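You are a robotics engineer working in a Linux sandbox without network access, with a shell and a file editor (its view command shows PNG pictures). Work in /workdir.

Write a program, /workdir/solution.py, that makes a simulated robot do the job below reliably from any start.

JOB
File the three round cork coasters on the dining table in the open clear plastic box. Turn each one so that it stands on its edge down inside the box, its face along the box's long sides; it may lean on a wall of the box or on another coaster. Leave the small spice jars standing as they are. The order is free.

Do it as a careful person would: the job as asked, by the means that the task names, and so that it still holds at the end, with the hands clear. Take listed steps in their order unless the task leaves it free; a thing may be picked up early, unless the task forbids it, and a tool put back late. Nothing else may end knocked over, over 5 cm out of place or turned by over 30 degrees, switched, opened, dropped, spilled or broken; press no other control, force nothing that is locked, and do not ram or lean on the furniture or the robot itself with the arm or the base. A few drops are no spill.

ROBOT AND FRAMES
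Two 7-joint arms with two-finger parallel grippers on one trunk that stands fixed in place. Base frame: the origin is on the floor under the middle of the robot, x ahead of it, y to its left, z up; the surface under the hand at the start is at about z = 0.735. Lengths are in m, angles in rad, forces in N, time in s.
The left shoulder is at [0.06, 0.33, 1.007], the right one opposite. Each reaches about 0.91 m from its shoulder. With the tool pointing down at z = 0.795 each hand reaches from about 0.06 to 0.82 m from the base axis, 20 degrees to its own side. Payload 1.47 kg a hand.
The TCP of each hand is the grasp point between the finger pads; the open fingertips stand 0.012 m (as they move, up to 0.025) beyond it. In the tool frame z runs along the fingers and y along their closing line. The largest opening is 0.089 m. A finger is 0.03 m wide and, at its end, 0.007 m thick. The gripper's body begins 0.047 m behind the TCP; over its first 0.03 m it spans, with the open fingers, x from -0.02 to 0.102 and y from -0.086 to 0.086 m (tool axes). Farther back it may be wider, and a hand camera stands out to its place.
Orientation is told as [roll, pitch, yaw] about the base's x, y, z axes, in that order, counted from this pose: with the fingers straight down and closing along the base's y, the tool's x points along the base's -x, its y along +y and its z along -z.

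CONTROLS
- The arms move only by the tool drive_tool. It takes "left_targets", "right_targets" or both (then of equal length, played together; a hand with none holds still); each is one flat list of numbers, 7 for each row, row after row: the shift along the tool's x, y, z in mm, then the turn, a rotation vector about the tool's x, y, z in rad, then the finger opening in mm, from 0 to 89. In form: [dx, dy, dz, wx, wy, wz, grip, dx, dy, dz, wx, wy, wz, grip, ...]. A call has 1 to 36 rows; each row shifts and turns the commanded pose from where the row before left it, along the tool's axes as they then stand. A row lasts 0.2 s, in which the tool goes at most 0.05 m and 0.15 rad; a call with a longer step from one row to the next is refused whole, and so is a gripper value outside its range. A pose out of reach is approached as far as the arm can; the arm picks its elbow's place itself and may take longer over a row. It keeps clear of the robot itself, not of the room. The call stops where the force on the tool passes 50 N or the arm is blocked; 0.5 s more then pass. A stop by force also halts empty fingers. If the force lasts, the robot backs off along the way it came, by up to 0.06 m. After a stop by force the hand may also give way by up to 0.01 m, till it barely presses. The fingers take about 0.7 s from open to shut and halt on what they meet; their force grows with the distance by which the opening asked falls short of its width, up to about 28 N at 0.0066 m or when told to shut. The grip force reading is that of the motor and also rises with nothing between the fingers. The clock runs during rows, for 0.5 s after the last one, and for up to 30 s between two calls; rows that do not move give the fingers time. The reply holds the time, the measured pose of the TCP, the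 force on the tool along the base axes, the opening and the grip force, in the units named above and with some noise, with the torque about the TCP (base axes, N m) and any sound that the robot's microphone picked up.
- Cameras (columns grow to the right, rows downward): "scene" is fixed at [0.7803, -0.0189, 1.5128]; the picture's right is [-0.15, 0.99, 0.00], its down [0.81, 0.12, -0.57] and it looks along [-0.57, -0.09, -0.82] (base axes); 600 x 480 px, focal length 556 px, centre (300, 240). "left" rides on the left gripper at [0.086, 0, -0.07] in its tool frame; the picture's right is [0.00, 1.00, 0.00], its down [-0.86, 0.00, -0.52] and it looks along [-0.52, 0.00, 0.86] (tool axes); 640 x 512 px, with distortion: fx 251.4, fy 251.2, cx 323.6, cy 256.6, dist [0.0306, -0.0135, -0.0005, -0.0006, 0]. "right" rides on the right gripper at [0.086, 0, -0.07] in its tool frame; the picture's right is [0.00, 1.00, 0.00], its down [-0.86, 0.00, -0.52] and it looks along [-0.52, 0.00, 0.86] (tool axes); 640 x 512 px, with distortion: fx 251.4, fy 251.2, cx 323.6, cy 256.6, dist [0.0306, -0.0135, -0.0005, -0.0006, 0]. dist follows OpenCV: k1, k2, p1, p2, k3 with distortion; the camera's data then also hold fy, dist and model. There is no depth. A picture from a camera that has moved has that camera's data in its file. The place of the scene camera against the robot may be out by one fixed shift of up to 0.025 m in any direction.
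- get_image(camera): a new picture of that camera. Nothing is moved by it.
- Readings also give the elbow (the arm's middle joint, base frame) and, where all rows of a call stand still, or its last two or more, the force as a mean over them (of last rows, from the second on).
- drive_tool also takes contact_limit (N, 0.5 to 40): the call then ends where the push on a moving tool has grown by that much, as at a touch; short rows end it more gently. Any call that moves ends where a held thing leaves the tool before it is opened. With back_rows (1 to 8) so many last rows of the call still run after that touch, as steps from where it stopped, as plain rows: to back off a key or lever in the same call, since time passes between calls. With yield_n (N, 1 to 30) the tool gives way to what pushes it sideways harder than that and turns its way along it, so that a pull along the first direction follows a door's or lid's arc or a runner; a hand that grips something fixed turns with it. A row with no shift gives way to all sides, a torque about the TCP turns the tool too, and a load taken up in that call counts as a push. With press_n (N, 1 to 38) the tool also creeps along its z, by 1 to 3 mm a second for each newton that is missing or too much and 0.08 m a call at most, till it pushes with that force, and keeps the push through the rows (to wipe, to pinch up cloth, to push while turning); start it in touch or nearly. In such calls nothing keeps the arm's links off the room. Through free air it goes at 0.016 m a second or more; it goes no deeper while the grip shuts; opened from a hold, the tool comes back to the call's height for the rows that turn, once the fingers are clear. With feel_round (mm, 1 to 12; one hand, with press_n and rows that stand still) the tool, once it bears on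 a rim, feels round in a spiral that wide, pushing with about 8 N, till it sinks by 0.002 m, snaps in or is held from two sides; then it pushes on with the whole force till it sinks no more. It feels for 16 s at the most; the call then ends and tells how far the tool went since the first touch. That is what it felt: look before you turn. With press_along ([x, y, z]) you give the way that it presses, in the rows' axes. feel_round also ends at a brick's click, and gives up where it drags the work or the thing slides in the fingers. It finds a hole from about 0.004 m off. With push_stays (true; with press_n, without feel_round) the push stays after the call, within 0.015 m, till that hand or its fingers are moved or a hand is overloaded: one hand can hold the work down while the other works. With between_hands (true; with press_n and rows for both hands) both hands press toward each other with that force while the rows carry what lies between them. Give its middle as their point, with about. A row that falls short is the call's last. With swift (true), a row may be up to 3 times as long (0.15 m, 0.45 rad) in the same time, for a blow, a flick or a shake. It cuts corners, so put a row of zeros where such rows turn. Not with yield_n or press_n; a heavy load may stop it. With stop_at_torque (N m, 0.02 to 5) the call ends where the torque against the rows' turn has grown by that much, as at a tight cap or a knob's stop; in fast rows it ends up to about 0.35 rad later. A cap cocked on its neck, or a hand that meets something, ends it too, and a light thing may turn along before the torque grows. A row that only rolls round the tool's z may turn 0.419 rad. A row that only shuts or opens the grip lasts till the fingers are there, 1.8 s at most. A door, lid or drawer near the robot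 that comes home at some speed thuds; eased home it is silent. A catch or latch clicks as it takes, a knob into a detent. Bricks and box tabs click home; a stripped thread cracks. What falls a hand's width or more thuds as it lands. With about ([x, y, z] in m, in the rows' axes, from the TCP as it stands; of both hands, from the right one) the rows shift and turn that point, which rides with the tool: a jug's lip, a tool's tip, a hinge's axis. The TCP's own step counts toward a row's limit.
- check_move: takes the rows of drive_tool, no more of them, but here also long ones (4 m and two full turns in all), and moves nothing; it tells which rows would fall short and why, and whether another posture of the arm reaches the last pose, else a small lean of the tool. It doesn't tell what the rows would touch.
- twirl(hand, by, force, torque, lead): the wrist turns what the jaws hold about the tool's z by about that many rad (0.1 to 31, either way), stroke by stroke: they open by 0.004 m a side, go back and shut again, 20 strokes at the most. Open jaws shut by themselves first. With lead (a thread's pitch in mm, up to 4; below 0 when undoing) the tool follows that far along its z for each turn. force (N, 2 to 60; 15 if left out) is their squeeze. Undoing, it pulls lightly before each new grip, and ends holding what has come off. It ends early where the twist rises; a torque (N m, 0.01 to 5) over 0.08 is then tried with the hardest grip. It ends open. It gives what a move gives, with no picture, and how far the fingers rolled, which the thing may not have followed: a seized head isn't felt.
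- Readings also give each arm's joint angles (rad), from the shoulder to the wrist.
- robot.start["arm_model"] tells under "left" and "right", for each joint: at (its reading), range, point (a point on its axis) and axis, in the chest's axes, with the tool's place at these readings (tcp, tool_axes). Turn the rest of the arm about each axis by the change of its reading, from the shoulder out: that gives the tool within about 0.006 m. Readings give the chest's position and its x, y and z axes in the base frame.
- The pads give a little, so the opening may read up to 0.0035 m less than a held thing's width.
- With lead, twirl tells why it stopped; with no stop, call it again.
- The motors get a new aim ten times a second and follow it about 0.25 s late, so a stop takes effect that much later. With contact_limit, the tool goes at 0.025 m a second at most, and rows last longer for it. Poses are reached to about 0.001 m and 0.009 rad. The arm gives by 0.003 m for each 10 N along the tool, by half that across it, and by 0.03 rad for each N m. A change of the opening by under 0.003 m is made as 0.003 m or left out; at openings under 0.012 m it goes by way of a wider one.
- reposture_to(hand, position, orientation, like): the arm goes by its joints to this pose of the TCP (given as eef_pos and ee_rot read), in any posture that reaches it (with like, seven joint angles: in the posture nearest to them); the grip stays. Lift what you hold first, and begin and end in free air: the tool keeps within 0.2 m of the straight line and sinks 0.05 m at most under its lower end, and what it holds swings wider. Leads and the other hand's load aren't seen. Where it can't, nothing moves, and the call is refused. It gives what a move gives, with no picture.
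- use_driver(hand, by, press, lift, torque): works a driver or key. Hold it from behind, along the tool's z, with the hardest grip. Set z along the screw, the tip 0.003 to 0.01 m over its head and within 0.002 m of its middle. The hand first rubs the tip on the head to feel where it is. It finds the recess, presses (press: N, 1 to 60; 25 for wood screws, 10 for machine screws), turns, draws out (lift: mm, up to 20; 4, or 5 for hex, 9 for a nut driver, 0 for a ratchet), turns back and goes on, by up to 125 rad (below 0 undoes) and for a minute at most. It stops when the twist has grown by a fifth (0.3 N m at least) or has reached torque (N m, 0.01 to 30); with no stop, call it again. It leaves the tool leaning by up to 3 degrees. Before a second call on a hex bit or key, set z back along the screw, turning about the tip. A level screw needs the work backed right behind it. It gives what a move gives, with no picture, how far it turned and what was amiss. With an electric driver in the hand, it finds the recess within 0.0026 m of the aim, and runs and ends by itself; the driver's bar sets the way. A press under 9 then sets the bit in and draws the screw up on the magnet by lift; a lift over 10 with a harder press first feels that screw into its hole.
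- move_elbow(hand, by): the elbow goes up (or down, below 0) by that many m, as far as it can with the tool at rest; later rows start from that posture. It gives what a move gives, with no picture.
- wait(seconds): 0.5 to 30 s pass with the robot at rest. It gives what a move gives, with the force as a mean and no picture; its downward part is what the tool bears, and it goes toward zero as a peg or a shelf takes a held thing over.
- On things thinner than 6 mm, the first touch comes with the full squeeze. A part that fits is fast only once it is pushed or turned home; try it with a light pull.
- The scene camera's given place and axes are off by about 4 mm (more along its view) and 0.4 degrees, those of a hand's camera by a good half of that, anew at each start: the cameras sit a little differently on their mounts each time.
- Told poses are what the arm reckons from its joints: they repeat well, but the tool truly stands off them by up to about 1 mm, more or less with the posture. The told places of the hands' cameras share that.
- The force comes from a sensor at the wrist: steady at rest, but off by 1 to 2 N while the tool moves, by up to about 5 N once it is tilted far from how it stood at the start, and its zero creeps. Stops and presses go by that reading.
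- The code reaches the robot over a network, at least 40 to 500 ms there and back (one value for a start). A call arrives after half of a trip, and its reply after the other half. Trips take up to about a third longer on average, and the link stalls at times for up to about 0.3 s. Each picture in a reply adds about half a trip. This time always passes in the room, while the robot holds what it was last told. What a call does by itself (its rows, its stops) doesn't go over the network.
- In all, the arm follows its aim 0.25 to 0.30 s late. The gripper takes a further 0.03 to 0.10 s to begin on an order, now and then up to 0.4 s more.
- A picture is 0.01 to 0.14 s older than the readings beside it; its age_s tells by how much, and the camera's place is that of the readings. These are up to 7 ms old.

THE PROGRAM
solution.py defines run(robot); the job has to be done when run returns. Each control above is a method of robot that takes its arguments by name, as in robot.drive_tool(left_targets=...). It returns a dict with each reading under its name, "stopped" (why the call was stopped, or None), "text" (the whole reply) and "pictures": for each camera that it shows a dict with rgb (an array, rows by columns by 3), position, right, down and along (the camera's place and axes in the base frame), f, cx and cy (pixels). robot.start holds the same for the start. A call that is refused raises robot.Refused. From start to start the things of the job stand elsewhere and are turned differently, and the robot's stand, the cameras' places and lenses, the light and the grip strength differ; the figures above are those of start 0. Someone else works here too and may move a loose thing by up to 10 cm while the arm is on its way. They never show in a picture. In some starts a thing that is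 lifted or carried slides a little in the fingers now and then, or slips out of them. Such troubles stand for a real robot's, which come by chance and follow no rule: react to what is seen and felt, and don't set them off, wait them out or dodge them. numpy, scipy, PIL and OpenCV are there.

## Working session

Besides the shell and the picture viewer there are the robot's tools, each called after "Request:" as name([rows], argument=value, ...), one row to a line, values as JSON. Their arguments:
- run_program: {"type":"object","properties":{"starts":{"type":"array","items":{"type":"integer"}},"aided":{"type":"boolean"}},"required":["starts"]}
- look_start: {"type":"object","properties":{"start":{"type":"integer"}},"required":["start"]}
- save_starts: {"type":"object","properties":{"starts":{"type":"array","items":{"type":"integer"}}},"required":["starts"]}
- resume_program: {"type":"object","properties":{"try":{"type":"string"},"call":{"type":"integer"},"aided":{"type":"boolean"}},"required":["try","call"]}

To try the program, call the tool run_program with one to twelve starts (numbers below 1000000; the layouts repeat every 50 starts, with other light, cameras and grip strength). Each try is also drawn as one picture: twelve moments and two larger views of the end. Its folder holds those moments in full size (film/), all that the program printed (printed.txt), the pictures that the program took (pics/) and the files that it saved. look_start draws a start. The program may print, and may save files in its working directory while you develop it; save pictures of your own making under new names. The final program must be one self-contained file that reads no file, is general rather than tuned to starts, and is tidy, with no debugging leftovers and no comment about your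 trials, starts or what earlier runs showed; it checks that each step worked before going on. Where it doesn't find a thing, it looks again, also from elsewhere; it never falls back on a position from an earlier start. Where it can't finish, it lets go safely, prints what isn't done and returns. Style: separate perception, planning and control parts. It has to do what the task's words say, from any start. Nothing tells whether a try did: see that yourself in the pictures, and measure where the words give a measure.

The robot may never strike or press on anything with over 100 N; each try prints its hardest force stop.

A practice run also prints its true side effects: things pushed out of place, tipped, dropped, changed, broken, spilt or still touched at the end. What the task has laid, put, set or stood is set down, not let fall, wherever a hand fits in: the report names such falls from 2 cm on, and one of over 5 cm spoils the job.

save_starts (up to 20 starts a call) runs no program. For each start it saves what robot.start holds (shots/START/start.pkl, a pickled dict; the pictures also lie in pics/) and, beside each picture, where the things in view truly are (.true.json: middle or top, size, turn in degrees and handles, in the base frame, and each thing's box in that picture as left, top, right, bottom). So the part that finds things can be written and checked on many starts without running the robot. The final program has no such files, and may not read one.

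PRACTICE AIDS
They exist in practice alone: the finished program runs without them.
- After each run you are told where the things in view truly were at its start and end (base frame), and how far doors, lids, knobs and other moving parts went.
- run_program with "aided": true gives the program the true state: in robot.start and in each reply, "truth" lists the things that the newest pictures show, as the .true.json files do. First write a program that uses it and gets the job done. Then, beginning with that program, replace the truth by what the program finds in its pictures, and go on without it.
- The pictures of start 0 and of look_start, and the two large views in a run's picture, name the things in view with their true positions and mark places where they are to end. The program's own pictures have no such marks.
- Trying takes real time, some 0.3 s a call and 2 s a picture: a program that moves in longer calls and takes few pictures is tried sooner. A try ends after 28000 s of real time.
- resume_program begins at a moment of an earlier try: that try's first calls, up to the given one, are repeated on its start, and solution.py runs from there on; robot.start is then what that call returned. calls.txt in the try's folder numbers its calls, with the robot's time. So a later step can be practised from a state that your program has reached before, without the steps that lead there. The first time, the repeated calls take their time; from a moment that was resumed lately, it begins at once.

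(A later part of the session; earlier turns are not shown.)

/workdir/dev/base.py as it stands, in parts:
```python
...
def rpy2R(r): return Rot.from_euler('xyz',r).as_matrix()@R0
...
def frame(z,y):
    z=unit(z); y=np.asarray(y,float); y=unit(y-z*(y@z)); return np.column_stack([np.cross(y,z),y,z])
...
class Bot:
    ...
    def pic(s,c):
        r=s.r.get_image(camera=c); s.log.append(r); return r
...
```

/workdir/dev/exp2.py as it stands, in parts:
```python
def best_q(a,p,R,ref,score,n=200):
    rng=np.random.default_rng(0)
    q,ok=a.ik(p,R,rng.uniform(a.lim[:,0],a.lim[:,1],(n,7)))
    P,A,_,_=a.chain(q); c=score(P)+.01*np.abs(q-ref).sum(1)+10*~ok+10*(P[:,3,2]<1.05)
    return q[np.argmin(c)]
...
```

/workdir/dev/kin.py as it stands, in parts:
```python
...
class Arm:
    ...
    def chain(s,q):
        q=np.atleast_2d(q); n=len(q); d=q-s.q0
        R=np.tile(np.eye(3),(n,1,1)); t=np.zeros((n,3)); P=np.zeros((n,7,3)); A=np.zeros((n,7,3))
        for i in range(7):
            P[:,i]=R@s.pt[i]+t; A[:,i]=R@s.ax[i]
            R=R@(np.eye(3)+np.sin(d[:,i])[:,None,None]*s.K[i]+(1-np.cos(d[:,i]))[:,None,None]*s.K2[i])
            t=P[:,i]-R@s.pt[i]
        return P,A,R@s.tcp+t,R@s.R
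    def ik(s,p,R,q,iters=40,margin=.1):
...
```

```bash
cd /workdir; grep -E "^(drive|repos)" runs/004_start0/printed.txt; cat runs/004_start0/calls.txt | tr '\n' ';'; ls runs/004_start0/pics | grep png | tr '\n' ' '; cat > dev/mont.py <<'E'
import sys,cv2,numpy as np,glob
# usage: mont.py run cols scale names...
run=sys.argv[1]; cols=int(sys.argv[2]); sc=float(sys.argv[3]); names=sys.argv[4:]
ims=[]
for n in names:
    f=sorted(glob.glob(f'{run}/pics/{n}*.png')) or sorted(glob.glob(f'{run}/{n}*'))
    for g in f:
        im=cv2.imread(g); c=np.zeros((512,640,3),np.uint8)
        if im.shape[0]>512 or im.shape[1]>640: im=cv2.resize(im,(640,512))
        c[:im.shape[0],:im.shape[1]]=im
        cv2.putText(c,g.split('/')[-1],(5,500),0,.7,(0,255,255),2); ims.append(c)
while len(ims)%cols: ims.append(np.zeros_like(ims[0]))
g=np.vstack([np.hstack(ims[i:i+cols]) for i in range(0,len(ims),cols)])
cv2.imwrite('/workdir/dev/v.png',cv2.resize(g,None,fx=sc,fy=sc,interpolation=cv2.INTER_AREA if sc<1 else cv2.INTER_CUBIC))
E
python3 dev/mont.py runs/004_start0 3 0.9 003 004 006 009 010 011 013 015 020
```

```text
drive left 2 stopped None clock 1.4 pics [] real 2.3 [0.4965, 0.1971, 0.9926] [0.0, 0.002, 0.0] [1.862, -0.487, -1.356, 2.007, -0.496, 1.285, -2.456] [-0.2, 0.1, -0.1] 0.0236
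repos want [ 1.81  -0.37  -2.193  2.412  1.138  1.485 -0.994] got [1.714, -0.422, -2.091, 2.421, 1.107, 1.431, -0.974] 4.1 None [0.4405, 0.2326, 0.9552] [0.441  0.2326 0.9555] real 4.5
drive right 12 stopped None clock 7.6 pics [] real 5.3 [0.3378, 0.0829, 1.047] [-0.115, -0.831, 1.288] [1.799, -0.534, -0.895, 2.513, -0.846, 0.216, -2.817] [-0.3, -0.6, 0.4] 0.0888
drive right 12 stopped None clock 11.1 pics [] real 5.5 [0.3506, -0.3504, 1.0491] [0.005, -0.004, 0.003] [1.04, -0.97, -0.693, 2.334, -0.553, 1.635, -2.587] [0.1, -0.4, -0.5] 0.0888
drive left 6 stopped None clock 12.9 pics [] real 3.7 [0.4406, 0.2322, 0.8359] [1.571, -0.002, -3.056] [1.939, -0.813, -2.347, 2.328, 0.932, 1.199, -1.127] [-3.3, -0.9, 4.3] 0.0236
drive left 7 stopped None clock 16.1 pics [] real 4.4 [0.4461, 0.1836, 0.8353] [1.569, -0.002, -3.056] [2.004, -0.845, -2.283, 2.363, 1.03, 1.089, -1.166] [-3.6, -0.7, 4.1] 0.0236
drive left 1 stopped None clock 17.4 pics [] real 2.5 [0.4462, 0.1838, 0.8353] [1.569, -0.002, -3.054] [2.004, -0.845, -2.283, 2.363, 1.03, 1.089, -1.166] [-3.7, -0.6, 4.0] 0.006
drive left 3 stopped None clock 18.9 pics [] real 3.6 [0.4451, 0.1823, 0.8552] [1.569, 0.0, -3.054] [1.963, -0.789, -2.231, 2.393, 1.052, 1.105, -1.14] [-3.6, -0.9, 3.6] 0.006
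drive left 5 stopped None clock 20.8 pics [] real 4.4 [0.4448, 0.1826, 0.9563] [1.569, 0.007, -3.054] [1.735, -0.443, -1.967, 2.464, 1.206, 1.311, -0.997] [-3.4, -0.7, 3.7] 0.006
1 1.4 s drive_tool;2 4.1 s reposture_to;3 4.3 s get_image;4 4.5 s get_image;5 7.6 s drive_tool;6 7.8 s get_image;7 11.1 s drive_tool;8 12.9 s drive_tool;9 13.0 s get_image;10 13.2 s get_image;11 13.4 s get_image;12 16.1 s drive_tool;13 16.3 s get_image;14 17.4 s drive_tool;15 17.5 s get_image;16 18.9 s drive_tool;17 19.0 s get_image;18 20.8 s drive_tool;19 20.9 s get_image;20 21.2 s get_image;000_left.png 000_right.png 000_scene.png 003_left.png 004_scene.png 006_right.png 010_left.png 011_scene.png 012_right.png 014_left.png 016_left.png 019_left.png 021_scene.png 022_right.png 
```

View /workdir/dev/v.png

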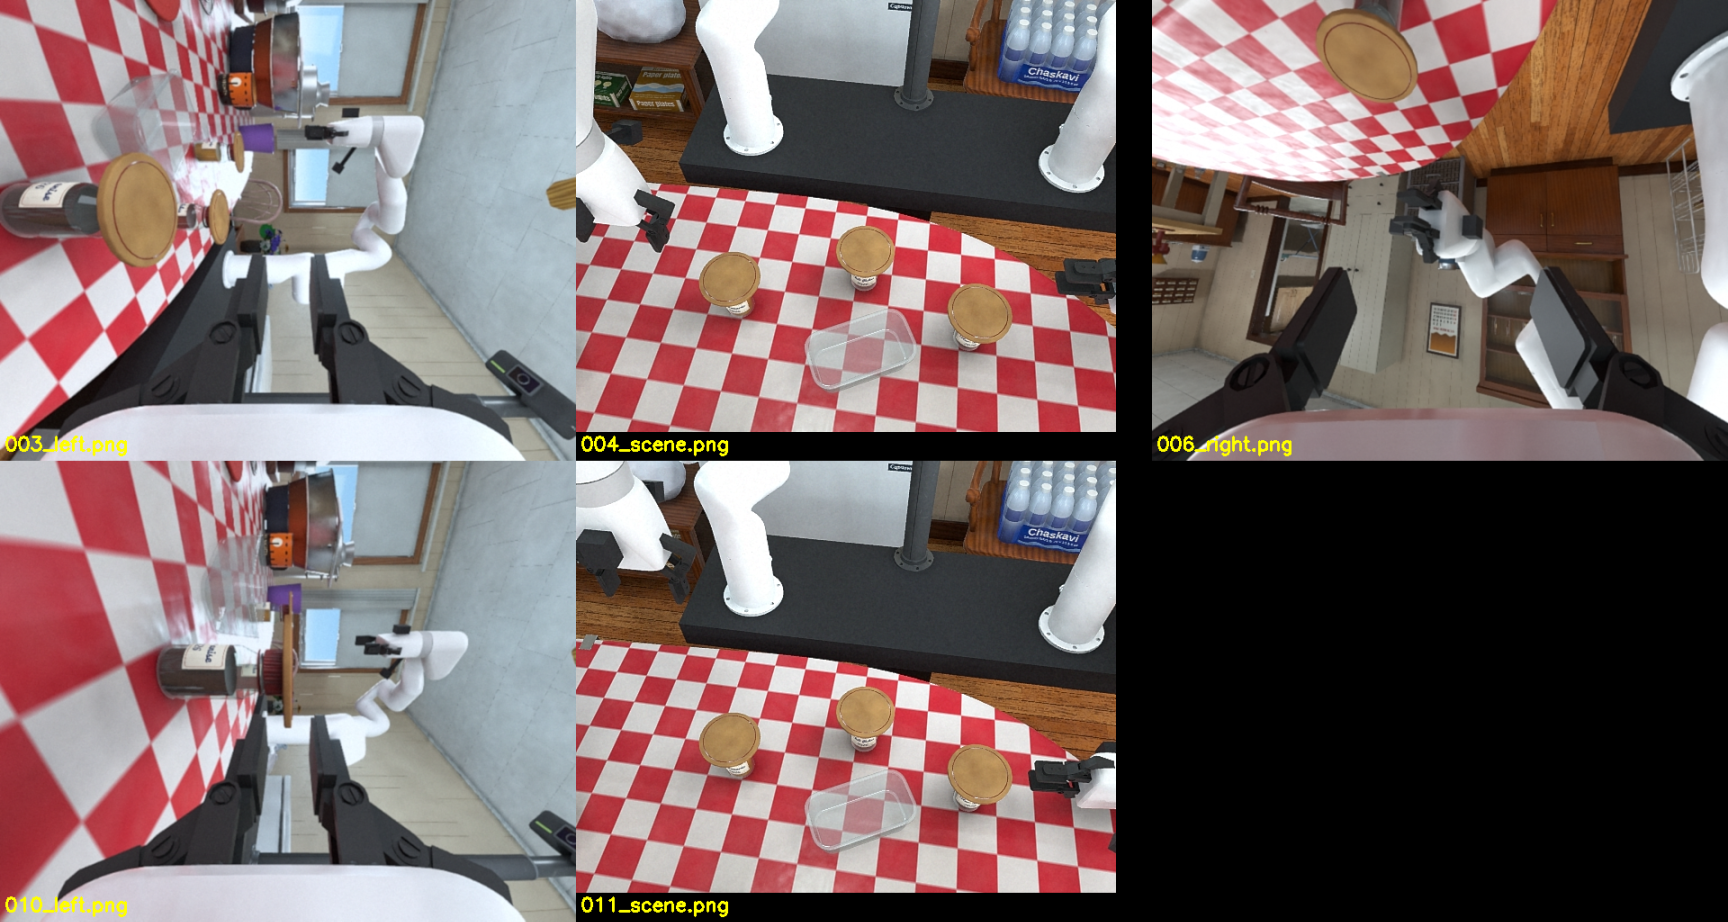

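```bash
cd /workdir; python3 dev/mont.py runs/004_start0 3 0.9 012 014 016 019 021 022
cat > dev/t2.py <<'E'
exec(open('dev/base.py').read()); exec(open('dev/kin.py').read()); exec(open('dev/exp2.py').read())
np.set_printoptions(precision=3,suppress=True,linewidth=200)
st=pickle.load(open('shots/0/start.pkl','rb')); a=Arm(st,'left')
q0=np.array([1.735, -0.443, -1.967, 2.464, 1.206, 1.311, -0.997])
box=np.array([.513,-.037,.739])
yaw=np.radians(-62); u=np.array([np.cos(yaw),np.sin(yaw),0]); v=np.array([-u[1],u[0],0])
for sg in (1,-1):
    Rp=frame([0,0,-1],v*sg); pa=box+[0,0,.22]
    q=best_q(a,pa,Rp,q0,lambda P:0*P[:,4,2]); print(q,np.abs(q-q0).sum())
    P,A,p,R=a.chain(np.linspace(q0,q,9)); print(p.T)
E
python3 dev/t2.py
```

```text
[ 1.59   1.135 -1.651  1.47   1.143  1.686  2.136] 6.604982072211649
[[ 0.445  0.48   0.507  0.524  0.533  0.536  0.533  0.525  0.513]
 [ 0.183  0.199  0.198  0.179  0.145  0.099  0.049  0.001 -0.037]
 [ 0.957  0.987  1.022  1.053  1.074  1.077  1.06   1.02   0.959]]
[ 1.594  1.084 -1.601  1.474  1.088  1.642 -0.988] 3.482451830068418
[[ 0.445  0.479  0.505  0.522  0.531  0.534  0.532  0.525  0.513]
 [ 0.183  0.197  0.194  0.175  0.141  0.097  0.048  0.001 -0.037]
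 [ 0.957  0.986  1.019  1.049  1.068  1.071  1.054  1.017  0.959]]
```

View /workdir/dev/v.png

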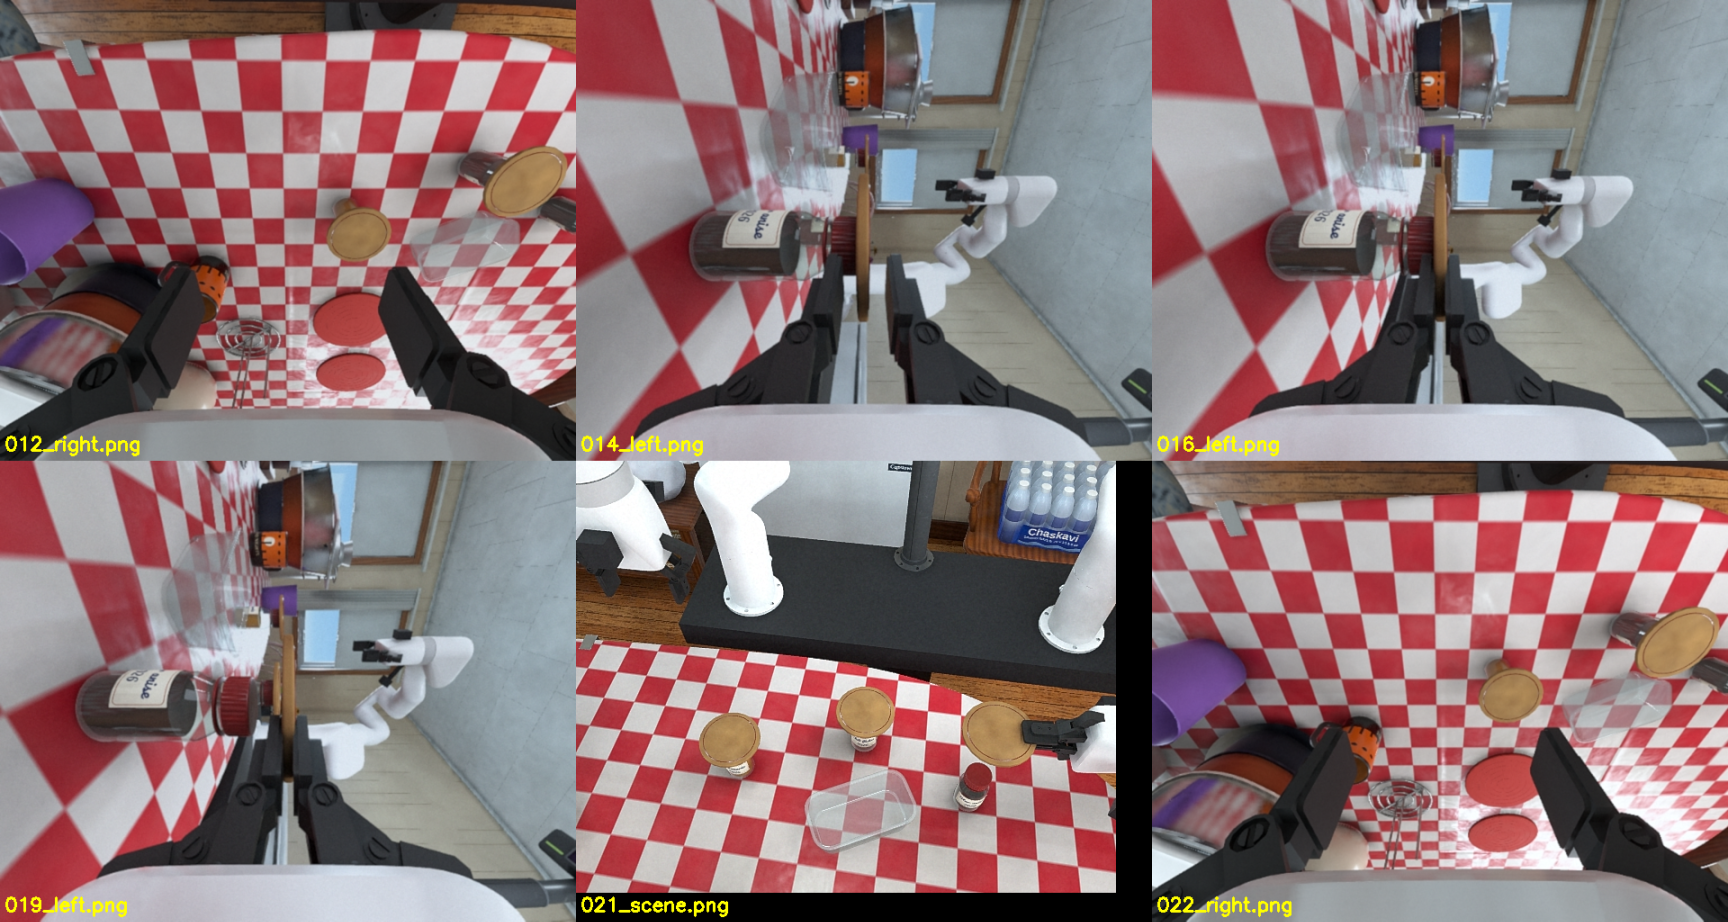

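```bash
cd /workdir; cat > dev/t3.py <<'E'
exec(open('dev/base.py').read()); exec(open('dev/kin.py').read())
np.set_printoptions(precision=3,suppress=True,linewidth=200)
import re,ast
st=pickle.load(open('shots/0/start.pkl','rb'))
for run in ['003','004']:
    cur={h:(np.array(st[h+'_joint angles']),np.array(st[h+'_eef_pos']),rpy2R(st[h+'_ee_rot'])) for h in ('left','right')}
    for l in open(f'runs/{run}_start0/printed.txt'):
        if l.startswith('repos'):
            a=Arm(st,'left'); q=np.array(ast.literal_eval(re.findall(r'got (\[.*?\])',l)[0])); P,A,p,R=a.chain(q); cur['left']=(q,p[0],R[0])
        if not l.startswith('drive'): continue
        h=l.split()[1]; L=[ast.literal_eval(x) for x in re.findall(r'\[.*?\]',l)]
        p1,R1,q1=np.array(L[1]),rpy2R(L[2]),np.array(L[3]); q,p,R=cur[h]; a=Arm(st,h)
        w=Rot.from_matrix(R.T@R1).as_rotvec()
        for t in np.linspace(0,1,31)[1:]:
            q,ok=a.ik(p+(p1-p)*t,R@Rot.from_rotvec(w*t).as_matrix(),q,iters=4,margin=0.02)
        print(h,'moved',q1-cur[h][0],'err',q[0]-q1, 'elbow',a.chain(q)[0][0,3]-a.chain(q1)[0][0,3])
        cur[h]=(q1,p1,R1)
E
python3 dev/t3.py
```

```text
right moved [-0.469 -0.444  0.44   0.045 -0.115  0.462 -0.091] err [ 0.011 -0.008 -0.002  0.001 -0.007  0.006  0.008] elbow [ 0.001 -0.003 -0.002]
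left moved [-1.461  1.505  1.768 -1.562  0.417  0.794 -0.017] err [ 2.633 -2.089 -2.281  0.312 -0.582 -0.039  0.257] elbow [0.024 0.105 0.014]
left moved [-0.204 -0.178  0.014  0.719  0.233 -0.598  0.321] err [ 0.003 -0.001 -0.006 -0.002  0.004  0.002 -0.003] elbow [-0. -0.  0.]
left moved [-0.002 -0.002  0.     0.004  0.    -0.004 -0.002] err [ 0.    -0.001 -0.    -0.    -0.001  0.    -0.001] elbow [-0. -0.  0.]
left moved [ 0.17  -0.375 -0.044  0.466 -0.219 -0.363  0.243] err [ 0.002 -0.001 -0.003 -0.002  0.     0.003  0.001] elbow [-0. -0.  0.]
left moved [-0.128  0.825  0.136 -1.213  0.215  0.824 -0.206] err [ 0.017  0.008 -0.053 -0.026  0.045  0.013 -0.008] elbow [-0.    -0.002 -0.004]
left moved [ 0.     0.     0.     0.     0.    -0.001  0.   ] err [ 0.002  0.    -0.002 -0.     0.    -0.    -0.   ] elbow [ 0. -0. -0.]
right moved [ 0.464 -0.063  0.266  0.441 -0.399 -1.083 -0.021] err [-0.059  0.03   0.056  0.012  0.1   -0.028 -0.073] elbow [-0.01   0.006  0.005]
right moved [-0.759 -0.436  0.202 -0.179  0.293  1.419  0.23 ] err [ 0.007 -0.006 -0.001 -0.001 -0.005  0.004  0.007] elbow [ 0.001 -0.002 -0.001]
left moved [ 0.225 -0.391 -0.256 -0.093 -0.175 -0.232 -0.153] err [-0.001 -0.003  0.001 -0.    -0.003  0.     0.002] elbow [ 0.     0.001 -0.001]
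left moved [ 0.065 -0.032  0.064  0.035  0.098 -0.11  -0.039] err [ 0.006  0.003 -0.005 -0.002  0.002  0.005 -0.   ] elbow [ 0.001 -0.001  0.001]
left moved [0. 0. 0. 0. 0. 0. 0.] err [ 0.    -0.    -0.    -0.001 -0.     0.     0.001] elbow [ 0.  0. -0.]
left moved [-0.041  0.056  0.052  0.03   0.022  0.016  0.026] err [ 0.007  0.005 -0.007 -0.001  0.005  0.004 -0.004] elbow [ 0.001 -0.001  0.001]
left moved [-0.228  0.346  0.264  0.071  0.154  0.206  0.143] err [-0.013 -0.014  0.015  0.001 -0.009 -0.014  0.005] elbow [-0.001  0.004 -0.002]
```

```bash
cd /workdir; cat > dev/cam.py <<'E'
def project(pic,X):
    R=np.array([pic['right'],pic['down'],pic['along']]); x=(np.asarray(X,float)-pic['position'])@R.T
    u=x[...,0]/x[...,2]; v=x[...,1]/x[...,2]
    if 'dist' in pic:
        k1,k2,p1,p2,k3=pic['dist']; r=u*u+v*v; g=1+k1*r+k2*r*r
        u,v=u*g+2*p1*u*v+p2*(r+2*u*u),v*g+p1*(r+2*v*v)+2*p2*u*v
    return np.stack([pic['cx']+pic['f']*u,pic['cy']+pic.get('fy',pic['f'])*v],-1),x[...,2]
E
cat > dev/t4.py <<'E'
exec(open('dev/base.py').read()); exec(open('dev/kin.py').read()); exec(open('dev/cam.py').read())
import json
ims=[]
for s in [1,6,7,8,15,19]:
    st=pickle.load(open(f'shots/{s}/start.pkl','rb')); pic=st['pictures']['scene']; K=2
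    im=cv2.resize(pic['rgb'][...,::-1].copy(),None,fx=K,fy=K,interpolation=cv2.INTER_CUBIC)
    def pt(X,c=(0,255,0)):
        uv,z=project(pic,X); cv2.circle(im,tuple(int(x) for x in uv*K),3,c,-1)
    def ln(a,b,c):
        cv2.line(im,tuple(int(x) for x in project(pic,a)[0]*K),tuple(int(x) for x in project(pic,b)[0]*K),c,1)
    for t in json.load(open(f'shots/{s}/pics/000_scene.true.json'))['things']:
        if 'coaster' in t['name']: pt(np.array(t['centre'])+[0,0,.003],(255,0,0))
    for h in ('left','right'):
        a=Arm(st,h); P,A,p,R=[x[0] for x in a.chain(a.q0)]
        for i in range(7): pt(P[i],(0,0,255))
        for z in (0,-.05,-.1,-.15,-.2,-.25,-.3):
            ln(p+R@[-.1,0,z],p+R@[.1,0,z],(0,0,255)); ln(p+R@[0,-.1,z],p+R@[0,.1,z],(0,200,0))
            for d in (-.05,.05): pt(p+R@[d,0,z],(0,0,255)); pt(p+R@[0,d,z],(0,200,0))
        for i in (3,5):
            ln(P[i]-A[i]*.1,P[i]+A[i]*.1,(255,0,0))
            for d in (-.05,.05): pt(P[i]+A[i]*d,(255,0,0))
    ims.append(im[:560])
cv2.imwrite('dev/v.png',cv2.resize(np.vstack([np.hstack(ims[i:i+2]) for i in (0,2,4)]),None,fx=.8,fy=.8,interpolation=cv2.INTER_AREA))
E
python3 dev/t4.py
```

```text
(no output)
```

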